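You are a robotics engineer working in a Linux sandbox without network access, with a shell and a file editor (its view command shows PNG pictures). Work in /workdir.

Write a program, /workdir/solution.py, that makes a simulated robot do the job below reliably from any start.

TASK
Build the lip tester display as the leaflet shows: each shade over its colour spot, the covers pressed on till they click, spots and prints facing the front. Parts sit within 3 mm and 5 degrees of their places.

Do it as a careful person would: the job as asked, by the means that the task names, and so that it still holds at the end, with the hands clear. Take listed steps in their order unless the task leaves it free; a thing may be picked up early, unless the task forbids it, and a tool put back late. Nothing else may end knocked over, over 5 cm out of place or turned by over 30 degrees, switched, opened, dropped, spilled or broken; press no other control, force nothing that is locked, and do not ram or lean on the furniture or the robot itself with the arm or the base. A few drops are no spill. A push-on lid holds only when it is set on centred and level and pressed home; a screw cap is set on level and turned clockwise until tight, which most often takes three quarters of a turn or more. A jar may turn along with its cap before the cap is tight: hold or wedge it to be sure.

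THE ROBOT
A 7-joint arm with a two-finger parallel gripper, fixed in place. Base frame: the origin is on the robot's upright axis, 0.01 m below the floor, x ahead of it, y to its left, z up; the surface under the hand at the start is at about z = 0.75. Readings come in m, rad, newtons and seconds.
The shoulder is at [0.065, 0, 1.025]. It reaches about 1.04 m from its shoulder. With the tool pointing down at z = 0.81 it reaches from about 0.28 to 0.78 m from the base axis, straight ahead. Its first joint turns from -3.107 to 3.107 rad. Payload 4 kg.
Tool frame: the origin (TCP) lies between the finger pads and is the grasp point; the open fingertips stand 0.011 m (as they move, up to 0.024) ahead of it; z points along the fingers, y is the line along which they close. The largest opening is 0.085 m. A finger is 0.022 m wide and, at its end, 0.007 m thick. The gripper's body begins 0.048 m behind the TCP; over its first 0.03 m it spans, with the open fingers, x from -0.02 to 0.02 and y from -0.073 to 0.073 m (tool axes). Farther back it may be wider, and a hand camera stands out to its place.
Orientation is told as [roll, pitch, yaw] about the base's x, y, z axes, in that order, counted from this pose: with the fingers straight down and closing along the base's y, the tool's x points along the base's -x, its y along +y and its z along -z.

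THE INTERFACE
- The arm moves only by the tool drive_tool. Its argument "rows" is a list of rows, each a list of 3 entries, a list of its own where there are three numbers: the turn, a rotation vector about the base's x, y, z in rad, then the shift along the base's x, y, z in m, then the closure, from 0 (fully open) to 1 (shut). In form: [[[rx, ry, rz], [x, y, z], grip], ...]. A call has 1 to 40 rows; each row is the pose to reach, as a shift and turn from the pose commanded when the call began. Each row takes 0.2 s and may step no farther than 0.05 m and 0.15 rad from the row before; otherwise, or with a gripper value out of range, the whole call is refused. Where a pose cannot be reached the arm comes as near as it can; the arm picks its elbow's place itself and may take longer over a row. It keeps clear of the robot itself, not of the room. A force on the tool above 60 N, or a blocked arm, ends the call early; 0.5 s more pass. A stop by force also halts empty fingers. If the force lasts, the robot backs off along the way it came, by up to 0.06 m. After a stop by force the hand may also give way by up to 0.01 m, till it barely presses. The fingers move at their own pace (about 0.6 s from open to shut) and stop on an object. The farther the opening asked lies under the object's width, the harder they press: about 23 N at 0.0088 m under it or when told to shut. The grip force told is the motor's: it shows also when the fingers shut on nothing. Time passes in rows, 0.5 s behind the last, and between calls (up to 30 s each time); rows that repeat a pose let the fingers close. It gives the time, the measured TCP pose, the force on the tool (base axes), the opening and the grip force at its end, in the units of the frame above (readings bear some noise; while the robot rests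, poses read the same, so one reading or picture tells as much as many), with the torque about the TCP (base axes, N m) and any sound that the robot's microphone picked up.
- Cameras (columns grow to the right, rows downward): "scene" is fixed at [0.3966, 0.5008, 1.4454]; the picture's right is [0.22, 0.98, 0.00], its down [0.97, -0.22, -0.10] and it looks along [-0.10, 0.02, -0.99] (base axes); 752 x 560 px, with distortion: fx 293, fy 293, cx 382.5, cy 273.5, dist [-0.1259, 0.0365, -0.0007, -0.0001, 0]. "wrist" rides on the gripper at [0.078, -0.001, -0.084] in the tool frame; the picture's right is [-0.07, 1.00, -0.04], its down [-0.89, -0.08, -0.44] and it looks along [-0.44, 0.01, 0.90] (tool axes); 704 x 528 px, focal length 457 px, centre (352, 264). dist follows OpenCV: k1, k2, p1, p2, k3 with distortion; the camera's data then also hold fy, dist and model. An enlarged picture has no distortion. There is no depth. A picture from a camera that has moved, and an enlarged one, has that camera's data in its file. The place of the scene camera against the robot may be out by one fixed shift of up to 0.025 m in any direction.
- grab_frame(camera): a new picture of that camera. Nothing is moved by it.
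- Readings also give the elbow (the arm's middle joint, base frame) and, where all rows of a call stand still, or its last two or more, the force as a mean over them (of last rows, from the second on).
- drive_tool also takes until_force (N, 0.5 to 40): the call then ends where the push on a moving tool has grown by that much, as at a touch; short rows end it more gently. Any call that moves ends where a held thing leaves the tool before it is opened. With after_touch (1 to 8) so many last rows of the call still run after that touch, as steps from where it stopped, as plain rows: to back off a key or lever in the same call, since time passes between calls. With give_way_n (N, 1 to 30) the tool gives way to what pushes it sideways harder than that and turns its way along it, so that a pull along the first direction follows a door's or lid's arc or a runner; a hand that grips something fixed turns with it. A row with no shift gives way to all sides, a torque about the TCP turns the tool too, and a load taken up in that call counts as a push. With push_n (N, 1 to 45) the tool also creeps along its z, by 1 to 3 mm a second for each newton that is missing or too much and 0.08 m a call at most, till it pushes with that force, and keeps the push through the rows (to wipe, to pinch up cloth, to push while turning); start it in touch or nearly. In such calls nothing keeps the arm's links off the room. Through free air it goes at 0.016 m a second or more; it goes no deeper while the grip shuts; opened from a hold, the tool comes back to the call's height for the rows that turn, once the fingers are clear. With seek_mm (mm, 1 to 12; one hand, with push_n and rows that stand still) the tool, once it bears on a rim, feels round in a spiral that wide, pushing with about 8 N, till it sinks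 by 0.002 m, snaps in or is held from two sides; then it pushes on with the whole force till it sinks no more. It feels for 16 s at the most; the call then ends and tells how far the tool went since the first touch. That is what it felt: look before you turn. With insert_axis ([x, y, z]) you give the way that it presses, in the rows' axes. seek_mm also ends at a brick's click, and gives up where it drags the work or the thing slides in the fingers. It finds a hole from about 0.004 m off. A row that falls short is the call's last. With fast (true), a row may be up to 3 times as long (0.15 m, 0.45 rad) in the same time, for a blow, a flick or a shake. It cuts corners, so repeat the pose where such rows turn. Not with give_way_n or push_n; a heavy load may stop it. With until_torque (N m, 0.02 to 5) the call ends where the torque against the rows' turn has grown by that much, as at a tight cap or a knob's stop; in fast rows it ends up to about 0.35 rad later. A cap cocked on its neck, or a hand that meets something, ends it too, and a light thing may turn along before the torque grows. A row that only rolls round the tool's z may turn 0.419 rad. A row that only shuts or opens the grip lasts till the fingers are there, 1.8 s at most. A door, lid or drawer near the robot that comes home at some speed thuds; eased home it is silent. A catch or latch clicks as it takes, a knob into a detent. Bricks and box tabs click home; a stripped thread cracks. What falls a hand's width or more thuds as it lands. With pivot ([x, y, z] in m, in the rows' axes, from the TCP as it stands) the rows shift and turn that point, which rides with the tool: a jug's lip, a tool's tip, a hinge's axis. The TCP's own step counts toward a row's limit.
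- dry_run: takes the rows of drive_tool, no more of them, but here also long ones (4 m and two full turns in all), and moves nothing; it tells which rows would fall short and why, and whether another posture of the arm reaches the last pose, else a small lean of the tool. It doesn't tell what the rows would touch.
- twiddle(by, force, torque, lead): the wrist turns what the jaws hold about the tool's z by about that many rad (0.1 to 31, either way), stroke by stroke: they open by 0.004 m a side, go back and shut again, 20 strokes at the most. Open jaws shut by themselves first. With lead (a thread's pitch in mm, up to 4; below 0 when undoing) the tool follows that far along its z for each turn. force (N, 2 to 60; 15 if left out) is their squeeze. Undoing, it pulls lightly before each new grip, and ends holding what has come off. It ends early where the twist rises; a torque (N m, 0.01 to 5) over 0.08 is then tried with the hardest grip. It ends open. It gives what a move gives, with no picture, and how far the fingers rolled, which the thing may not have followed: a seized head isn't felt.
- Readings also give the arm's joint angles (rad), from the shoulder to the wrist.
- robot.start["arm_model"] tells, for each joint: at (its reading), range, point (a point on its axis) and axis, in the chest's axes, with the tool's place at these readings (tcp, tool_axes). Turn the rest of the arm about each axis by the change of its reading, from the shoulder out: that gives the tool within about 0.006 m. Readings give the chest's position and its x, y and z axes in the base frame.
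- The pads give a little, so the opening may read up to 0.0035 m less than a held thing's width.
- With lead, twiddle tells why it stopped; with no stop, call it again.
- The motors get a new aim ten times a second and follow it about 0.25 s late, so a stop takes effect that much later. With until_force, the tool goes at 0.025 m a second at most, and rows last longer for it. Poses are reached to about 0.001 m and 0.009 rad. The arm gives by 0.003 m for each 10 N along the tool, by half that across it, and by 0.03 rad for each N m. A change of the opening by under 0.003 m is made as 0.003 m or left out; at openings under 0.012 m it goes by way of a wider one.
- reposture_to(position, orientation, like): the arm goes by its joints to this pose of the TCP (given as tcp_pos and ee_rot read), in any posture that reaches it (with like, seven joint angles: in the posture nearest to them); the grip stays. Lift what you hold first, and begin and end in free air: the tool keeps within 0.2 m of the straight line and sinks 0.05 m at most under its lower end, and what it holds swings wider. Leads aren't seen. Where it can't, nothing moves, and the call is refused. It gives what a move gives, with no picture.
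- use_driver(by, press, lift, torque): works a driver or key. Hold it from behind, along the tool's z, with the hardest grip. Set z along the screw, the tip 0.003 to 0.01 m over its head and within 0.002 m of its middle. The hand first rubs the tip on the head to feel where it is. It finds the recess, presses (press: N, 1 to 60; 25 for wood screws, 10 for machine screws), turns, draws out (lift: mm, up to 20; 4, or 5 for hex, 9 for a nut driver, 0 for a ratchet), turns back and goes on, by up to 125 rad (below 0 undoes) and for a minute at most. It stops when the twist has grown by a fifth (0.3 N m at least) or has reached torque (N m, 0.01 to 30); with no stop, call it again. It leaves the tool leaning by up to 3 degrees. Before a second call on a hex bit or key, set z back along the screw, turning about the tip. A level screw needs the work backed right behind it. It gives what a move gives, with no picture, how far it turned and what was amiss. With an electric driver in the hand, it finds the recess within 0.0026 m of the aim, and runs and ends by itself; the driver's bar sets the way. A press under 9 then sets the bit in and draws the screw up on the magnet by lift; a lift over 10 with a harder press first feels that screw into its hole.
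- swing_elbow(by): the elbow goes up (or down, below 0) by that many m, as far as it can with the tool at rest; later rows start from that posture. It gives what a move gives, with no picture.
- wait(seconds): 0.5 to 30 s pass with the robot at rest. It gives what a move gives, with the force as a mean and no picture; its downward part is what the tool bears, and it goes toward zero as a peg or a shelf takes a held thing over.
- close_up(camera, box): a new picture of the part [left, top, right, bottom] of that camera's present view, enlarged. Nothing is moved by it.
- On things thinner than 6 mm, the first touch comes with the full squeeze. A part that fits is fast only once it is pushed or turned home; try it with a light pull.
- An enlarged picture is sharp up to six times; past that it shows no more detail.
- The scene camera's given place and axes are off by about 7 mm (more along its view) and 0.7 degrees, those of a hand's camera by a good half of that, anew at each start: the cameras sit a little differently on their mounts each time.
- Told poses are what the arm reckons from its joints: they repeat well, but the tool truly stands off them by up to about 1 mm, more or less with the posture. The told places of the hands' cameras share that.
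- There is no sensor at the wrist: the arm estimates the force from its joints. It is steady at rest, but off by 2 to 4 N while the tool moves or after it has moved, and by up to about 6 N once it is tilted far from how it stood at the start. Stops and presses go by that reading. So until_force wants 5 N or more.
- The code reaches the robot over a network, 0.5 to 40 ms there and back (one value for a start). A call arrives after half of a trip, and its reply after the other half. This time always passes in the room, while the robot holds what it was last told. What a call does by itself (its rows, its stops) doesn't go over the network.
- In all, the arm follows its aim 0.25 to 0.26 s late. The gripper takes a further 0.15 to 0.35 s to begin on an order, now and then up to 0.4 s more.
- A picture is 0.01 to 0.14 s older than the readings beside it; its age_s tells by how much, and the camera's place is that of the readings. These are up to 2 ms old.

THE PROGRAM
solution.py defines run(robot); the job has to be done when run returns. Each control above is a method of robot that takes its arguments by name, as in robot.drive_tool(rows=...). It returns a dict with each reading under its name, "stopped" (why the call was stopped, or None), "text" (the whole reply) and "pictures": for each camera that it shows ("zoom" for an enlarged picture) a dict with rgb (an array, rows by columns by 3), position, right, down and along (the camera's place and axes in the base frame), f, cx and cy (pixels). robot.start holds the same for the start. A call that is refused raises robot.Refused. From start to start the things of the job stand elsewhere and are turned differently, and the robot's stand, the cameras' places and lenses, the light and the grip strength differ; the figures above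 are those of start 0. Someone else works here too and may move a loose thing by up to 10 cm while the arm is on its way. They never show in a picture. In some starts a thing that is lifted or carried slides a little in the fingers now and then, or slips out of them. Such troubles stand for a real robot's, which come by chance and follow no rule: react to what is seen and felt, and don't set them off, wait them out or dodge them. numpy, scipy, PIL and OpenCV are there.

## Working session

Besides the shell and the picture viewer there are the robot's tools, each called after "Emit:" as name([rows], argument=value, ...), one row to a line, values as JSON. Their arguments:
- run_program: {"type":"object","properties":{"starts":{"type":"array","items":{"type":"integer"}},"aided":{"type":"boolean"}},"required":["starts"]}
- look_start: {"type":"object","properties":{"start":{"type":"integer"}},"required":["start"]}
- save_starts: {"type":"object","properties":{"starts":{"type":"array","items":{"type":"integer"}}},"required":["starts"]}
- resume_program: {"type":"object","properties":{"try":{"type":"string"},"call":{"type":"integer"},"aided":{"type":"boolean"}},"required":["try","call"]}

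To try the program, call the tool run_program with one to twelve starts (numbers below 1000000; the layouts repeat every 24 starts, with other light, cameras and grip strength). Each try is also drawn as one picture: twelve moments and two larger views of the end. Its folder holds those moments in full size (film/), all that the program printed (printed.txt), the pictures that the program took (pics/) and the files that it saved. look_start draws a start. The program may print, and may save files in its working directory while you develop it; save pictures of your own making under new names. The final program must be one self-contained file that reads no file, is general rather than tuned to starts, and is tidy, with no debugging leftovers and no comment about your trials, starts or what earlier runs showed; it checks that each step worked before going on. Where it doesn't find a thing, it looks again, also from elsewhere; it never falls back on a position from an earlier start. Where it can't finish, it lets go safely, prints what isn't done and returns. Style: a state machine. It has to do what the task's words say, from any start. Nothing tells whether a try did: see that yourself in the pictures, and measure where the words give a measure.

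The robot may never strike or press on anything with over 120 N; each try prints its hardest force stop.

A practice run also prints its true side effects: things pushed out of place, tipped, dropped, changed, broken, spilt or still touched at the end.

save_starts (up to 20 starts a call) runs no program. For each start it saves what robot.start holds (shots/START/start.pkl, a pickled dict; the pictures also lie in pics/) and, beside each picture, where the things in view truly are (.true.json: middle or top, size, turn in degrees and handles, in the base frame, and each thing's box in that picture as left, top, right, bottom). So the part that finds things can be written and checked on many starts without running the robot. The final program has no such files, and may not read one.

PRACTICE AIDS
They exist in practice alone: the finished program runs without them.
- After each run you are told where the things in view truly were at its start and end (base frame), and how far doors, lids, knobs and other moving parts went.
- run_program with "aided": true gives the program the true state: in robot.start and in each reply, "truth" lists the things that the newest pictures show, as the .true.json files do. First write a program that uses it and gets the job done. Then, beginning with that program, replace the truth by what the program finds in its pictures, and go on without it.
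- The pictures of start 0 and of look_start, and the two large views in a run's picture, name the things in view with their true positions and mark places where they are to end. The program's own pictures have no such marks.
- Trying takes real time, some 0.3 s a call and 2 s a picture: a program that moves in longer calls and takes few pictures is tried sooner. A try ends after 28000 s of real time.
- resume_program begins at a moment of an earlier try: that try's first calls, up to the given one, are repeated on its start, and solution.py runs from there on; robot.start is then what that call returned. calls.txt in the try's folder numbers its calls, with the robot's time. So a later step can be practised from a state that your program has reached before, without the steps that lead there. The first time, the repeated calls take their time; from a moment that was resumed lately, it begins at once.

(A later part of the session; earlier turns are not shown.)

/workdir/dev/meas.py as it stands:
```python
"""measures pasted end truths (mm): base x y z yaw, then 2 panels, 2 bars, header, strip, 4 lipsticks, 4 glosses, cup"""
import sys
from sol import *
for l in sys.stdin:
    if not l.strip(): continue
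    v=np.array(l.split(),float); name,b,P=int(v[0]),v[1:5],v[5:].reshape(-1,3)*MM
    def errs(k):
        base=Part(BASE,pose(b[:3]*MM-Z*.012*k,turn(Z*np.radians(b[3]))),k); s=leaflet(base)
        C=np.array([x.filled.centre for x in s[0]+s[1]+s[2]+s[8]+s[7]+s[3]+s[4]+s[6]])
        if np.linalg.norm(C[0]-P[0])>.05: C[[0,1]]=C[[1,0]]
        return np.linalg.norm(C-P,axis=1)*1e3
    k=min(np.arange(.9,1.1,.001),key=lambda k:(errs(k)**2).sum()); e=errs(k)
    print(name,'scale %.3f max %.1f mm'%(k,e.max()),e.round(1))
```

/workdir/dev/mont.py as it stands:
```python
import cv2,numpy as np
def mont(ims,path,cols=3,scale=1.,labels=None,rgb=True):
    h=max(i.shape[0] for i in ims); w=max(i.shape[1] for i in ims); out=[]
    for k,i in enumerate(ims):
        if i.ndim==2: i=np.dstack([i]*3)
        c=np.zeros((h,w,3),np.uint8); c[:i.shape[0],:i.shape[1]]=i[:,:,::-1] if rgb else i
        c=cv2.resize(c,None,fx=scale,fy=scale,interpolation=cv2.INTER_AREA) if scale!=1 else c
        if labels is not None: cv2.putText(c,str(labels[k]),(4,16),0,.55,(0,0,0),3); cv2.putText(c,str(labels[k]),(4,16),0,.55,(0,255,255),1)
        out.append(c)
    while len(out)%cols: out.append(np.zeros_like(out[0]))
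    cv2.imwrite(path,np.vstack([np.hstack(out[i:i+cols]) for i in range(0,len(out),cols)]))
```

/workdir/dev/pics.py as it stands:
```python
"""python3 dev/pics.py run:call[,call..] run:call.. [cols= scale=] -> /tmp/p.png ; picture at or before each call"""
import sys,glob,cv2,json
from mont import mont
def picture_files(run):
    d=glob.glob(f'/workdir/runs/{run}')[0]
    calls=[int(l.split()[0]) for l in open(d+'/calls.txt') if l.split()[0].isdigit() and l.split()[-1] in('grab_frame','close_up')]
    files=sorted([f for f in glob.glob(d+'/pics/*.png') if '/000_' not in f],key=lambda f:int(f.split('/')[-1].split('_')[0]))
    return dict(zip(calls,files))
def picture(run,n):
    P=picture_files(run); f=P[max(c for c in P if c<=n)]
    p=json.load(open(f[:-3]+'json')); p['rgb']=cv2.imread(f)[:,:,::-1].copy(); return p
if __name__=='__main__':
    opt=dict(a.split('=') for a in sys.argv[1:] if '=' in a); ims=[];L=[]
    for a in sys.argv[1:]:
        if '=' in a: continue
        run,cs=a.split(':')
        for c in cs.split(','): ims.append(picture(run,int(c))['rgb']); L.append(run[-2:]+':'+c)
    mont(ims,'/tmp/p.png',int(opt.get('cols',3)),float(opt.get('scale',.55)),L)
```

View /tmp/p.png

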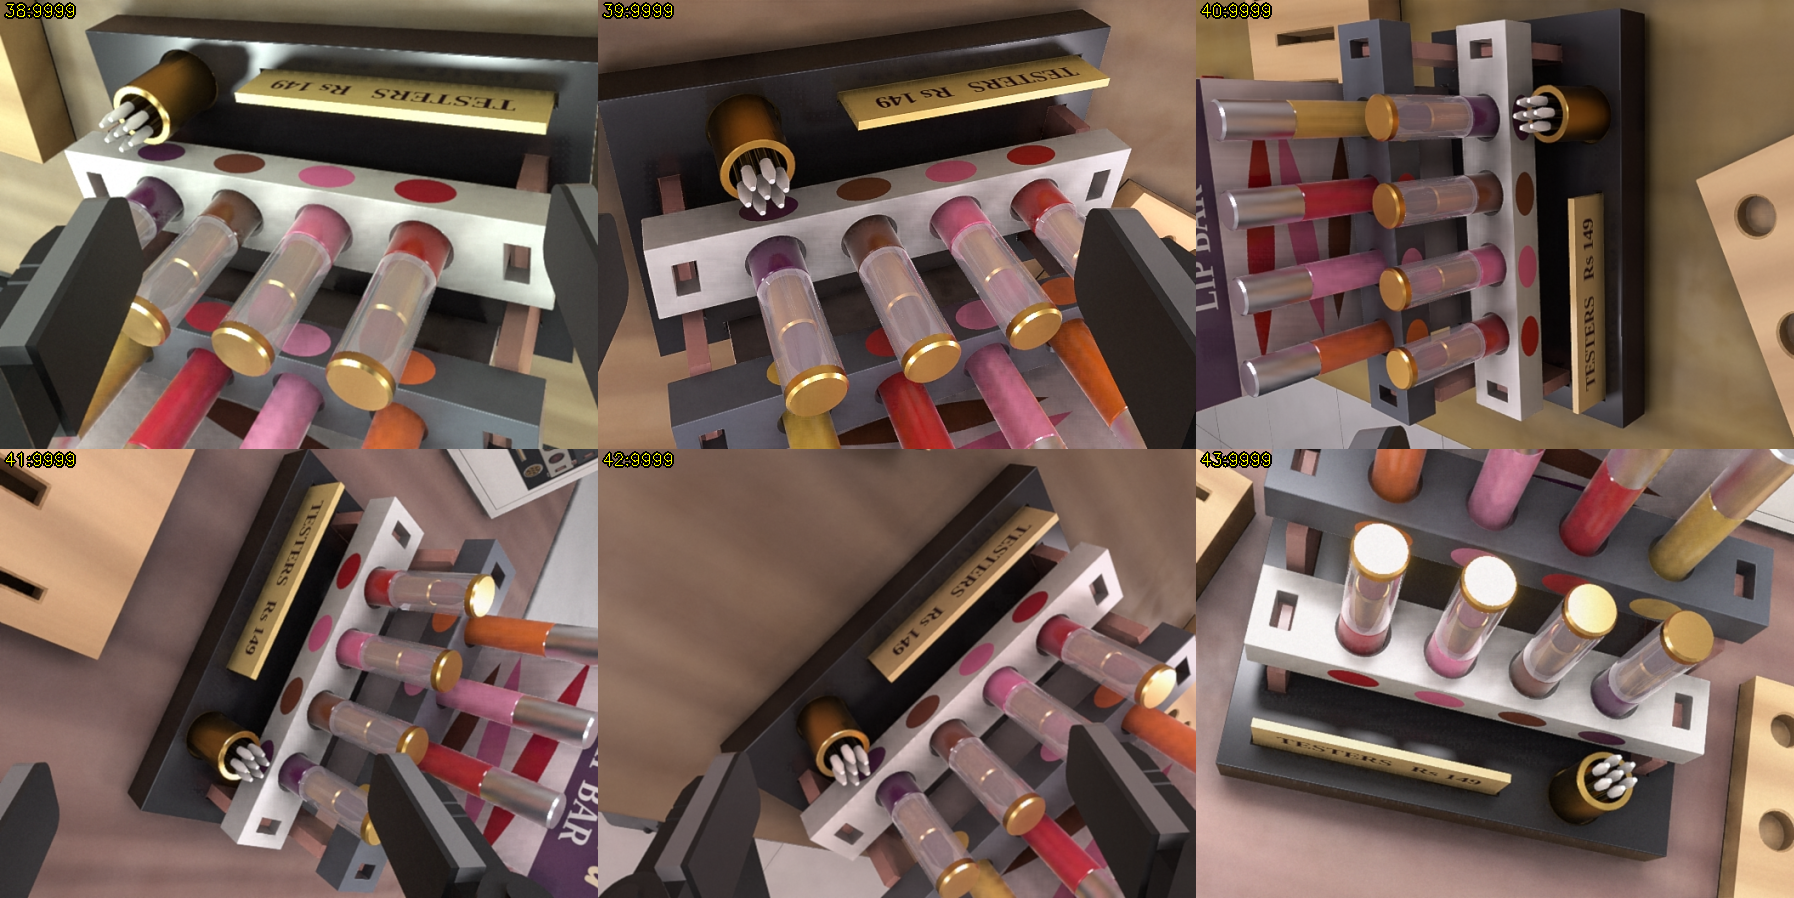

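Emit:
run_program(starts=[344,345,346,347,348,349])

```text
start 344: the program ran to its end; ended at 1037 s after 592 calls; force stops 0; side effects: none; picture: runs/066_start344/film.png
truly, at the start (base frame, m): display base middle [0.423, 0.406, 0.753], turned -54.0 degrees; stepped side panel middle [0.354, 0.672, 0.793], turned -139.0 degrees; stepped side panel middle [0.322, 0.645, 0.793], turned -139.0 degrees; lipstick bar middle [0.264, 0.33, 0.749], turned 130.0 degrees; gloss bar middle [0.146, 0.573, 0.749], turned 103.0 degrees; header card middle [0.384, 0.699, 0.853], turned 131.0 degrees; price strip middle [0.292, 0.619, 0.766], turned -49.0 degrees; matt lipstick middle [0.368, 0.142, 0.776], turned -160.0 degrees; matt lipstick middle [0.47, 0.575, 0.776], turned 103.0 degrees; matt lipstick middle [0.4, 0.207, 0.776], turned 9.0 degrees; matt lipstick middle [0.513, 0.527, 0.776], turned 56.0 degrees; sealed lip gloss middle [0.669, 0.193, 0.789], turned -29.0 degrees; sealed lip gloss middle [0.639, 0.228, 0.789], turned 92.0 degrees; sealed lip gloss middle [0.61, 0.262, 0.789], turned 147.0 degrees; sealed lip gloss middle [0.58, 0.296, 0.789], turned -120.0 degrees; wand cup middle [0.569, 0.505, 0.774], turned -26.0 degrees
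truly, at the end (base frame, m): display base middle [0.423, 0.406, 0.753], turned -54.0 degrees; stepped side panel middle [0.492, 0.329, 0.796], turned -54.0 degrees; stepped side panel middle [0.372, 0.495, 0.796], turned -54.0 degrees; lipstick bar middle [0.41, 0.397, 0.797], turned -54.0 degrees; gloss bar middle [0.45, 0.426, 0.84], turned -54.0 degrees; header card middle [0.481, 0.448, 0.856], turned -54.0 degrees; price strip middle [0.345, 0.401, 0.769], turned -54.0 degrees; matt lipstick middle [0.372, 0.45, 0.829], turned -139.0 degrees; matt lipstick middle [0.398, 0.414, 0.829], turned 124.0 degrees; matt lipstick middle [0.423, 0.379, 0.829], turned 39.0 degrees; matt lipstick middle [0.448, 0.345, 0.829], turned 89.0 degrees; sealed lip gloss middle [0.413, 0.479, 0.88], turned 8.0 degrees; sealed lip gloss middle [0.438, 0.444, 0.88], turned 158.0 degrees; sealed lip gloss middle [0.462, 0.409, 0.88], turned -165.0 degrees; sealed lip gloss middle [0.488, 0.373, 0.88], turned -70.0 degrees; wand cup middle [0.415, 0.316, 0.782], turned -39.0 degrees
pick: the cover is not between the fingers
pick: the cover is not between the fingers
The display is built.

start 345: the program ran to its end; ended at 920 s after 549 calls; force stops 0; side effects: none; picture: runs/066_start345/film.png
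truly, at the start (base frame, m): display base middle [0.378, 0.554, 0.762], turned 33.0 degrees; stepped side panel middle [0.163, 0.772, 0.798], turned -134.0 degrees; stepped side panel middle [0.137, 0.744, 0.798], turned -134.0 degrees; lipstick bar middle [-0.016, 0.599, 0.759], turned 132.0 degrees; gloss bar middle [0.076, 0.628, 0.759], turned -41.0 degrees; header card middle [0.189, 0.798, 0.854], turned 136.0 degrees; price strip middle [0.111, 0.718, 0.774], turned -44.0 degrees; matt lipstick middle [0.441, 0.451, 0.783], turned -45.0 degrees; matt lipstick middle [0.421, 0.212, 0.783], turned -129.0 degrees; matt lipstick middle [0.361, 0.294, 0.783], turned 70.0 degrees; matt lipstick middle [0.652, 0.367, 0.783], turned 114.0 degrees; sealed lip gloss middle [0.545, 0.409, 0.795], turned -66.0 degrees; sealed lip gloss middle [0.57, 0.376, 0.795], turned -124.0 degrees; sealed lip gloss middle [0.594, 0.342, 0.795], turned 177.0 degrees; sealed lip gloss middle [0.52, 0.442, 0.795], turned -18.0 degrees; wand cup middle [0.297, 0.381, 0.781], turned 57.0 degrees
truly, at the end (base frame, m): display base middle [0.378, 0.554, 0.762], turned 33.0 degrees; stepped side panel middle [0.294, 0.512, 0.801], turned 33.0 degrees; stepped side panel middle [0.451, 0.614, 0.801], turned 33.0 degrees; lipstick bar middle [0.386, 0.543, 0.802], turned 33.0 degrees; gloss bar middle [0.362, 0.581, 0.842], turned 33.0 degrees; header card middle [0.342, 0.609, 0.857], turned 33.0 degrees; price strip middle [0.377, 0.482, 0.777], turned 33.0 degrees; matt lipstick middle [0.336, 0.512, 0.831], turned -1.0 degrees; matt lipstick middle [0.37, 0.533, 0.831], turned -64.0 degrees; matt lipstick middle [0.402, 0.554, 0.831], turned 114.0 degrees; matt lipstick middle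 [0.436, 0.576, 0.831], turned -168.0 degrees; sealed lip gloss middle [0.312, 0.548, 0.878], turned -40.0 degrees; sealed lip gloss middle [0.345, 0.57, 0.878], turned -61.0 degrees; sealed lip gloss middle [0.378, 0.592, 0.878], turned 163.0 degrees; sealed lip gloss middle [0.412, 0.614, 0.878], turned -37.0 degrees; wand cup middle [0.459, 0.542, 0.789], turned -52.0 degrees
The display is built.

start 346: the program ran to its end; ended at 1067 s after 622 calls; force stops 0; side effects: none; picture: runs/066_start346/film.png
truly, at the start (base frame, m): display base middle [0.38, 0.425, 0.754], turned 49.0 degrees; stepped side panel middle [0.287, 0.685, 0.793], turned -134.0 degrees; stepped side panel middle [0.258, 0.655, 0.793], turned -134.0 degrees; lipstick bar middle [0.162, 0.566, 0.75], turned 145.0 degrees; gloss bar middle [0.099, 0.491, 0.75], turned 131.0 degrees; header card middle [0.315, 0.714, 0.854], turned 136.0 degrees; price strip middle [0.23, 0.626, 0.767], turned -44.0 degrees; matt lipstick middle [0.648, 0.417, 0.777], turned 64.0 degrees; matt lipstick middle [0.395, 0.247, 0.777], turned -154.0 degrees; matt lipstick middle [0.703, 0.378, 0.777], turned 97.0 degrees; matt lipstick middle [0.445, 0.597, 0.777], turned 13.0 degrees; sealed lip gloss middle [0.611, 0.33, 0.79], turned -117.0 degrees; sealed lip gloss middle [0.646, 0.303, 0.79], turned -166.0 degrees; sealed lip gloss middle [0.682, 0.275, 0.79], turned -96.0 degrees; sealed lip gloss middle [0.575, 0.358, 0.79], turned 18.0 degrees; wand cup middle [0.61, 0.45, 0.775], turned -152.0 degrees
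truly, at the end (base frame, m): display base middle [0.38, 0.425, 0.754], turned 49.0 degrees; stepped side panel middle [0.305, 0.356, 0.797], turned 49.0 degrees; stepped side panel middle [0.44, 0.509, 0.797], turned 49.0 degrees; lipstick bar middle [0.393, 0.415, 0.798], turned 49.0 degrees; gloss bar middle [0.356, 0.448, 0.841], turned 49.0 degrees; header card middle [0.327, 0.472, 0.857], turned 49.0 degrees; price strip middle [0.402, 0.349, 0.77], turned 49.0 degrees; matt lipstick middle [0.351, 0.367, 0.829], turned -176.0 degrees; matt lipstick middle [0.379, 0.4, 0.829], turned -79.0 degrees; matt lipstick middle [0.407, 0.432, 0.829], turned 176.0 degrees; matt lipstick middle [0.436, 0.465, 0.829], turned 64.0 degrees; sealed lip gloss middle [0.314, 0.399, 0.88], turned 14.0 degrees; sealed lip gloss middle [0.341, 0.431, 0.88], turned -118.0 degrees; sealed lip gloss middle [0.37, 0.464, 0.88], turned -38.0 degrees; sealed lip gloss middle [0.398, 0.495, 0.88], turned 36.0 degrees; wand cup middle [0.468, 0.437, 0.783], turned 2.0 degrees
carry: the lip gloss slipped out of the fingers
pick: the cover is not between the fingers
The display is built.

start 347: the program ran to its end; ended at 870 s after 516 calls; force stops 0; side effects: none; picture: runs/066_start347/film.png
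truly, at the start (base frame, m): display base middle [0.326, 0.475, 0.754], turned -36.0 degrees; stepped side panel middle [0.171, 0.692, 0.794], turned -131.0 degrees; stepped side panel middle [0.143, 0.661, 0.794], turned -131.0 degrees; lipstick bar middle [0.016, 0.55, 0.751], turned 136.0 degrees; gloss bar middle [0.204, 0.312, 0.751], turned 149.0 degrees; header card middle [0.197, 0.722, 0.854], turned 139.0 degrees; price strip middle [0.117, 0.631, 0.767], turned -41.0 degrees; matt lipstick middle [0.438, 0.188, 0.777], turned -106.0 degrees; matt lipstick middle [0.143, 0.462, 0.777], turned 102.0 degrees; matt lipstick middle [0.366, 0.249, 0.777], turned 167.0 degrees; matt lipstick middle [0.398, 0.21, 0.777], turned 153.0 degrees; sealed lip gloss middle [0.532, 0.357, 0.791], turned -74.0 degrees; sealed lip gloss middle [0.497, 0.387, 0.791], turned 174.0 degrees; sealed lip gloss middle [0.6, 0.298, 0.791], turned -123.0 degrees; sealed lip gloss middle [0.566, 0.328, 0.791], turned 30.0 degrees; wand cup middle [0.314, 0.309, 0.775], turned 167.0 degrees
truly, at the end (base frame, m): display base middle [0.326, 0.475, 0.754], turned -36.0 degrees; stepped side panel middle [0.415, 0.424, 0.797], turned -36.0 degrees; stepped side panel middle [0.25, 0.544, 0.797], turned -36.0 degrees; lipstick bar middle [0.317, 0.463, 0.798], turned -36.0 degrees; gloss bar middle [0.345, 0.503, 0.841], turned -36.0 degrees; header card middle [0.368, 0.533, 0.857], turned -36.0 degrees; price strip middle [0.253, 0.446, 0.77], turned -36.0 degrees; matt lipstick middle [0.265, 0.502, 0.83], turned -56.0 degrees; matt lipstick middle [0.3, 0.476, 0.83], turned 113.0 degrees; matt lipstick middle [0.335, 0.451, 0.83], turned -107.0 degrees; matt lipstick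 middle [0.369, 0.426, 0.83], turned -154.0 degrees; sealed lip gloss middle [0.294, 0.541, 0.881], turned -46.0 degrees; sealed lip gloss middle [0.328, 0.516, 0.881], turned -134.0 degrees; sealed lip gloss middle [0.363, 0.49, 0.881], turned -37.0 degrees; sealed lip gloss middle [0.397, 0.465, 0.881], turned 6.0 degrees; wand cup middle [0.345, 0.388, 0.784], turned 173.0 degrees
The display is built.

start 348: the program ran to its end; ended at 1061 s after 609 calls; force stops 0; side effects: none; picture: runs/066_start348/film.png
truly, at the start (base frame, m): display base middle [0.377, 0.404, 0.742], turned 73.0 degrees; stepped side panel middle [0.31, 0.725, 0.781], turned -124.0 degrees; stepped side panel middle [0.288, 0.691, 0.781], turned 56.0 degrees; lipstick bar middle [0.148, 0.547, 0.739], turned -43.0 degrees; gloss bar middle [0.21, 0.589, 0.739], turned -52.0 degrees; header card middle [0.331, 0.757, 0.839], turned 146.0 degrees; price strip middle [0.266, 0.659, 0.755], turned -34.0 degrees; matt lipstick middle [0.465, 0.142, 0.765], turned 93.0 degrees; matt lipstick middle [0.518, 0.604, 0.765], turned 92.0 degrees; matt lipstick middle [0.419, 0.188, 0.765], turned -101.0 degrees; matt lipstick middle [0.596, 0.125, 0.765], turned -19.0 degrees; sealed lip gloss middle [0.67, 0.271, 0.778], turned 70.0 degrees; sealed lip gloss middle [0.624, 0.345, 0.778], turned 84.0 degrees; sealed lip gloss middle [0.694, 0.235, 0.778], turned -167.0 degrees; sealed lip gloss middle [0.647, 0.308, 0.778], turned 162.0 degrees; wand cup middle [0.533, 0.107, 0.763], turned 159.0 degrees
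truly, at the end (base frame, m): display base middle [0.377, 0.404, 0.742], turned 73.0 degrees; stepped side panel middle [0.338, 0.313, 0.784], turned 73.0 degrees; stepped side panel middle [0.396, 0.502, 0.784], turned 73.0 degrees; lipstick bar middle [0.391, 0.401, 0.785], turned 73.0 degrees; gloss bar middle [0.345, 0.415, 0.827], turned 73.0 degrees; header card middle [0.311, 0.424, 0.842], turned 73.0 degrees; price strip middle [0.425, 0.346, 0.758], turned 73.0 degrees; matt lipstick middle [0.373, 0.342, 0.816], turned 8.0 degrees; matt lipstick middle [0.385, 0.382, 0.816], turned 167.0 degrees; matt lipstick middle [0.398, 0.421, 0.816], turned -179.0 degrees; matt lipstick middle [0.41, 0.461, 0.816], turned 39.0 degrees; sealed lip gloss middle [0.327, 0.356, 0.865], turned 97.0 degrees; sealed lip gloss middle [0.339, 0.396, 0.865], turned 110.0 degrees; sealed lip gloss middle [0.352, 0.435, 0.865], turned -112.0 degrees; sealed lip gloss middle [0.364, 0.475, 0.865], turned -172.0 degrees; wand cup middle [0.45, 0.45, 0.771], turned 129.0 degrees
carry: the lipstick slipped out of the fingers
The display is built.

start 349: the program ran to its end; ended at 876 s after 509 calls; force stops 0; side effects: none; picture: runs/066_start349/film.png
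truly, at the start (base frame, m): display base middle [0.52, 0.384, 0.753], turned 39.0 degrees; stepped side panel middle [0.447, 0.603, 0.791], turned -154.0 degrees; stepped side panel middle [0.411, 0.586, 0.791], turned -154.0 degrees; lipstick bar middle [0.223, 0.401, 0.75], turned -51.0 degrees; gloss bar middle [0.286, 0.498, 0.75], turned -62.0 degrees; header card middle [0.481, 0.62, 0.848], turned 116.0 degrees; price strip middle [0.377, 0.569, 0.765], turned -64.0 degrees; matt lipstick middle [0.657, 0.317, 0.775], turned -118.0 degrees; matt lipstick middle [0.501, -0.018, 0.775], turned 165.0 degrees; matt lipstick middle [0.713, 0.205, 0.775], turned 46.0 degrees; matt lipstick middle [0.479, 0.195, 0.775], turned -10.0 degrees; sealed lip gloss middle [0.589, 0.166, 0.787], turned 25.0 degrees; sealed lip gloss middle [0.621, 0.137, 0.787], turned 114.0 degrees; sealed lip gloss middle [0.684, 0.079, 0.787], turned -180.0 degrees; sealed lip gloss middle [0.652, 0.108, 0.787], turned 8.0 degrees; wand cup middle [0.381, 0.234, 0.773], turned -45.0 degrees
truly, at the end (base frame, m): display base middle [0.52, 0.384, 0.753], turned 39.0 degrees; stepped side panel middle [0.438, 0.332, 0.794], turned 39.0 degrees; stepped side panel middle [0.59, 0.453, 0.794], turned 39.0 degrees; lipstick bar middle [0.53, 0.374, 0.795], turned 39.0 degrees; gloss bar middle [0.5, 0.411, 0.835], turned 39.0 degrees; header card middle [0.478, 0.437, 0.851], turned 39.0 degrees; price strip middle [0.528, 0.311, 0.768], turned 39.0 degrees; matt lipstick middle [0.482, 0.336, 0.825], turned -54.0 degrees; matt lipstick middle [0.514, 0.362, 0.825], turned -94.0 degrees; matt lipstick middle [0.546, 0.387, 0.825], turned 125.0 degrees; matt lipstick middle [0.578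, 0.413, 0.825], turned -71.0 degrees; sealed lip gloss middle [0.452, 0.373, 0.873], turned 42.0 degrees; sealed lip gloss middle [0.484, 0.398, 0.873], turned 150.0 degrees; sealed lip gloss middle [0.516, 0.424, 0.873], turned -143.0 degrees; sealed lip gloss middle [0.548, 0.449, 0.873], turned 46.0 degrees; wand cup middle [0.605, 0.381, 0.781], turned -129.0 degrees
The display is built.
```

```bash
cd /workdir/dev && cat > /tmp/n.txt <<'E'
344 423 406 753 -54 492 329 796 372 495 796 410 397 797 450 426 840 481 448 856 345 401 769 372 450 829 398 414 829 423 379 829 448 345 829 413 479 880 438 444 880 462 409 880 488 373 880 415 316 782
345 378 554 762 33 294 512 801 451 614 801 386 543 802 362 581 842 342 609 857 377 482 777 336 512 831 370 533 831 402 554 831 436 576 831 312 548 878 345 570 878 378 592 878 412 614 878 459 542 789
346 380 425 754 49 305 356 797 440 509 797 393 415 798 356 448 841 327 472 857 402 349 770 351 367 829 379 400 829 407 432 829 436 465 829 314 399 880 341 431 880 370 464 880 398 495 880 468 437 783
347 326 475 754 -36 415 424 797 250 544 797 317 463 798 345 503 841 368 533 857 253 446 770 265 502 830 300 476 830 335 451 830 369 426 830 294 541 881 328 516 881 363 490 881 397 465 881 345 388 784
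348 377 404 742 73 338 313 784 396 502 784 391 401 785 345 415 827 311 424 842 425 346 758 373 342 816 385 382 816 398 421 816 410 461 816 327 356 865 339 396 865 352 435 865 364 475 865 450 450 771
349 520 384 753 39 438 332 794 590 453 794 530 374 795 500 411 835 478 437 851 528 311 768 482 336 825 514 362 825 546 387 825 578 413 825 452 373 873 484 398 873 516 424 873 548 449 873 605 381 781
E
cat /tmp/n.txt >> ends.txt; python3 meas.py < /tmp/n.txt; python3 pics.py 066_start344:9999 066_start345:9999 066_start346:9999 066_start347:9999 066_start348:9999 066_start349:9999 cols=3 scale=0.85; cd ..; cat runs/06[3-6]_start*/printed.txt | sort | uniq -c | sort -rn; md5sum solution.py runs/066_start349/solution.py runs/063_start326/solution.py; head -3 runs/066_start349/calls.txt; grep -c -i snap runs/066_start349/calls.txt; grep -nE "open\(|pickle|truth|import |start [0-9]|trial" solution.py; python3 -m pyflakes solution.py 2>&1 | head
```

```text
344 scale 1.077 max 1.5 mm [0.7 0.6 0.5 0.5 0.7 1.3 1.2 0.7 0.4 0.8 1.  0.7 1.2 0.8 1.5]
345 scale 0.985 max 2.7 mm [0.7 0.8 1.4 1.3 0.6 1.  2.7 2.2 1.8 2.3 0.5 0.8 1.3 2.2 0.3]
346 scale 1.070 max 2.8 mm [1.  1.6 1.  1.7 1.1 0.7 1.5 2.  1.7 2.8 1.6 0.5 1.6 1.4 0.7]
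347 scale 1.075 max 2.2 mm [0.6 0.7 1.2 1.1 0.5 1.  2.2 1.7 2.  2.  0.9 1.2 0.6 1.3 0.5]
348 scale 1.043 max 2.7 mm [1.1 0.8 1.9 1.6 0.9 1.4 2.6 2.7 1.7 1.8 2.3 2.4 1.5 1.6 1.2]
349 scale 1.021 max 2.8 mm [1.3 1.2 1.9 2.1 1.1 1.5 2.5 2.8 2.1 2.5 2.6 1.9 2.2 1.6 0.9]
     24 The display is built.
      4 pick: the fingers met something on their way to the cover
      4 pick: the cover is not between the fingers
      4 choose: the shades are hard to tell
      3 carry: the cover slipped out of the fingers
      2 check: the header card does not sit in its place
      2 approach: the cover is not where it was
      1 pick: the price strip slipped out of the fingers
      1 pick: the lipstick slipped out of the fingers
      1 pick: the lipstick bar slipped out of the fingers
      1 pick: the header card slipped out of the fingers
      1 pick: the fingers met something on their way to the lipstick bar
      1 pick: the cover slipped out of the fingers
      1 choose: the spots cannot be seen
      1 carry: the wand cup slipped out of the fingers
      1 carry: the lipstick slipped out of the fingers
      1 carry: the lipstick bar slipped out of the fingers
      1 carry: the lip gloss slipped out of the fingers
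038d765233d97492e22220ddfeaa6c34  solution.py
038d765233d97492e22220ddfeaa6c34  runs/066_start349/solution.py
038d765233d97492e22220ddfeaa6c34  runs/063_start326/solution.py
1 0.0 s grab_frame
2 8.3 s reposture_to
3 12.2 s drive_tool
0
8:import itertools
9:from collections import Counter, namedtuple
10:from contextlib import suppress
11:from copy import copy
12:from functools import lru_cache, partial
14:import cv2
15:import numpy as np
16:from numpy.linalg import inv as inverse
17:from scipy.cluster.hierarchy import fclusterdata
18:from scipy.optimize import linear_sum_assignment
19:from scipy.spatial.transform import Rotation
706:    for trial in [card] + [turned_over(card, Y)] * (not card.upright):
707:        colours = face_colours(trial, views, solids, places, -Y)
712:            found.append(trial.frame)
744:    def support(trial):
745:        return (trial.match - 0.5) * edge_count(trial, views, solids)
747:    trials = [part] + [turned_over(part, X)] * (part.kind in (LIPSTICK, *BARS))
748:    trials = [fit_propped(trial, views, solids) for trial in trials]
749:    part = max(trials, key=support) if part.kind in BARS else best_of(trials)
777:    trials, ways, height = [part.at(part.frame)], resting(part, slack), part.kind.height
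779:        trials += tipped(part, Y, (0.004, 0.008, 0.012) if part.kind is HEADER else (0.002,))
781:    return best_of(fit(trial, views, ways, solids, slack) for trial in trials)
789:    part = best_of(fit(trial, views, ways, solids, 0.006) for axis in axes for trial in tipped(part, axis, moves))
1786:            trials = []
1790:                trials.append((side, self.mount.copy()))
1791:            base, mount = max(trials, key=lambda trial: trial[0].match)
1888:        guesses, trials = [holder] + chart.search(model, np.radians(np.arange(-60, 61, 2)), 3), []
1891:            trials.append(self.refit(holder, views, 0.006))
1892:        best = best_of(trials)
1893:        scene.move(holder, (best if best.match > max(FOUND, trials[0].match + 0.05) else trials[0]).frame)
python3.13: No module named pyflakes
```

View /tmp/p.png

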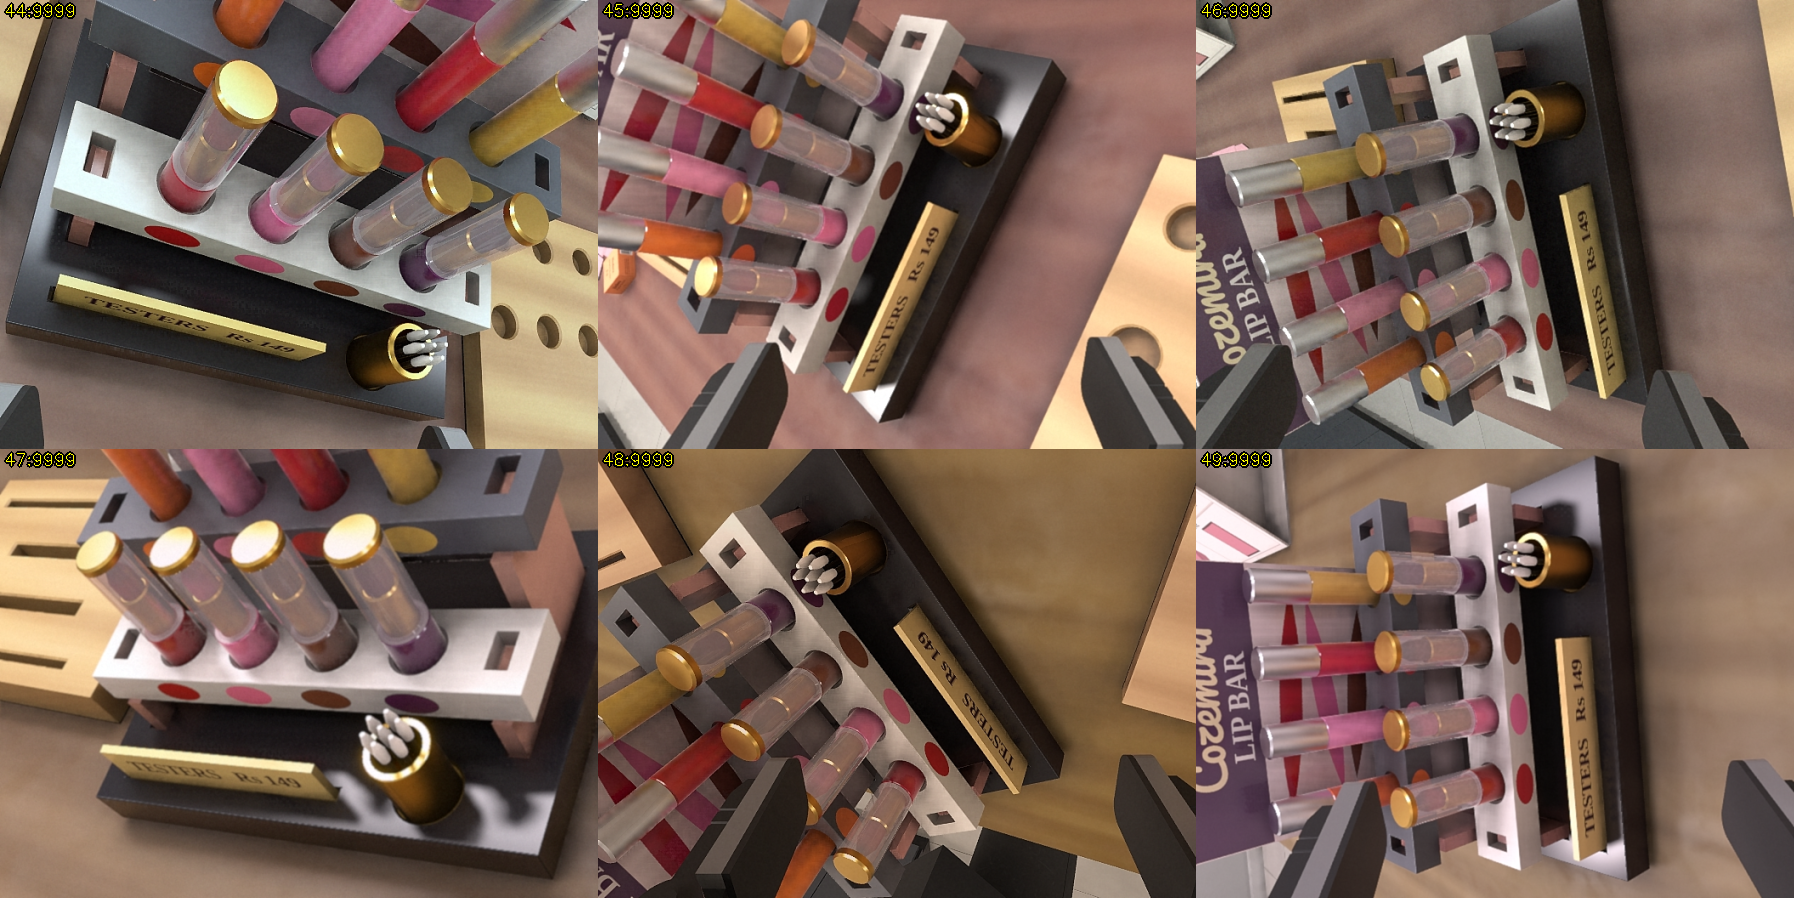

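View /workdir/runs/066_start348/film.png

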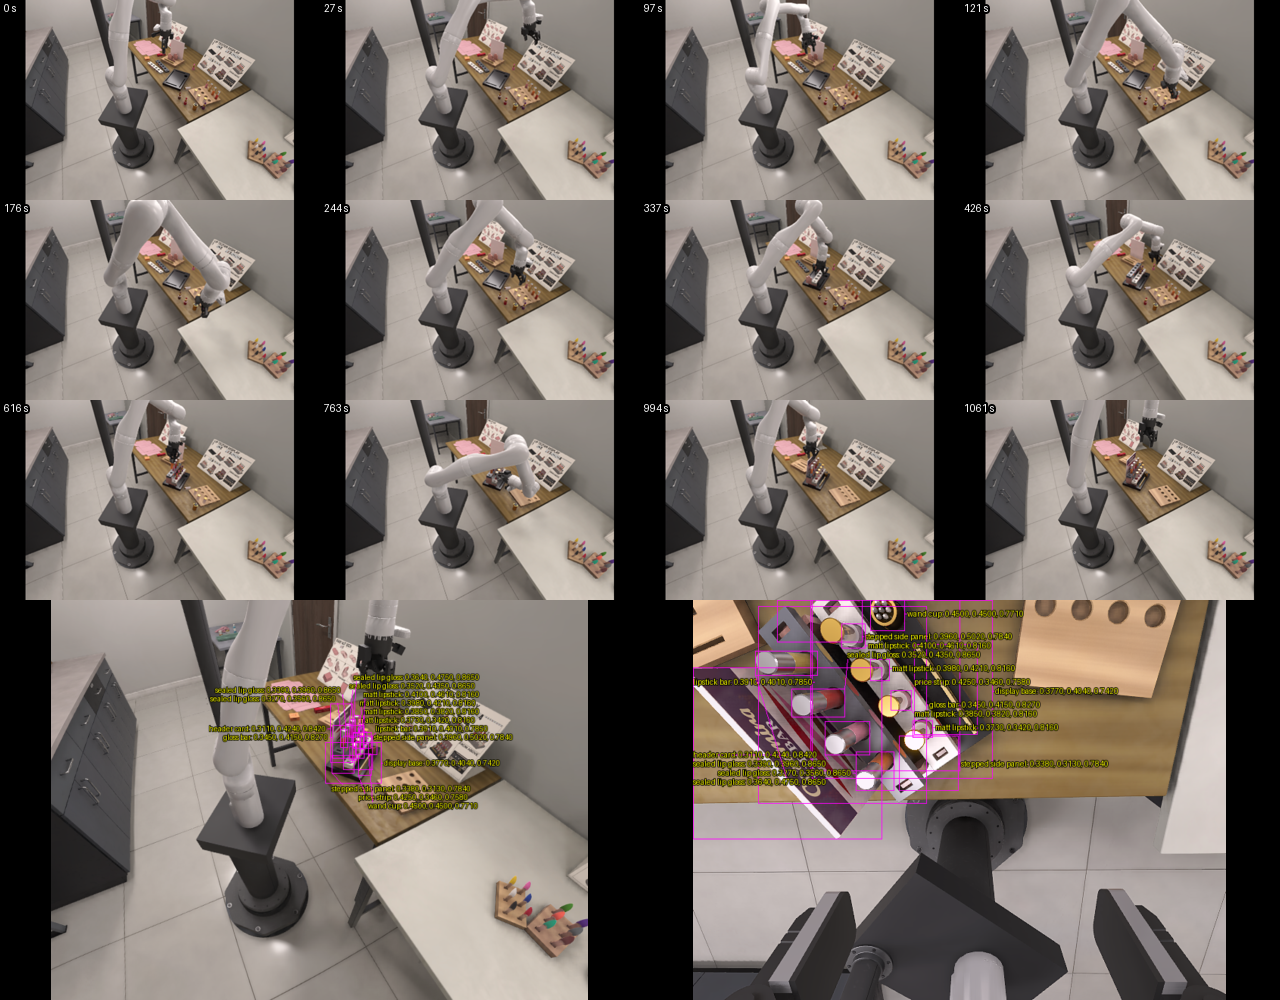

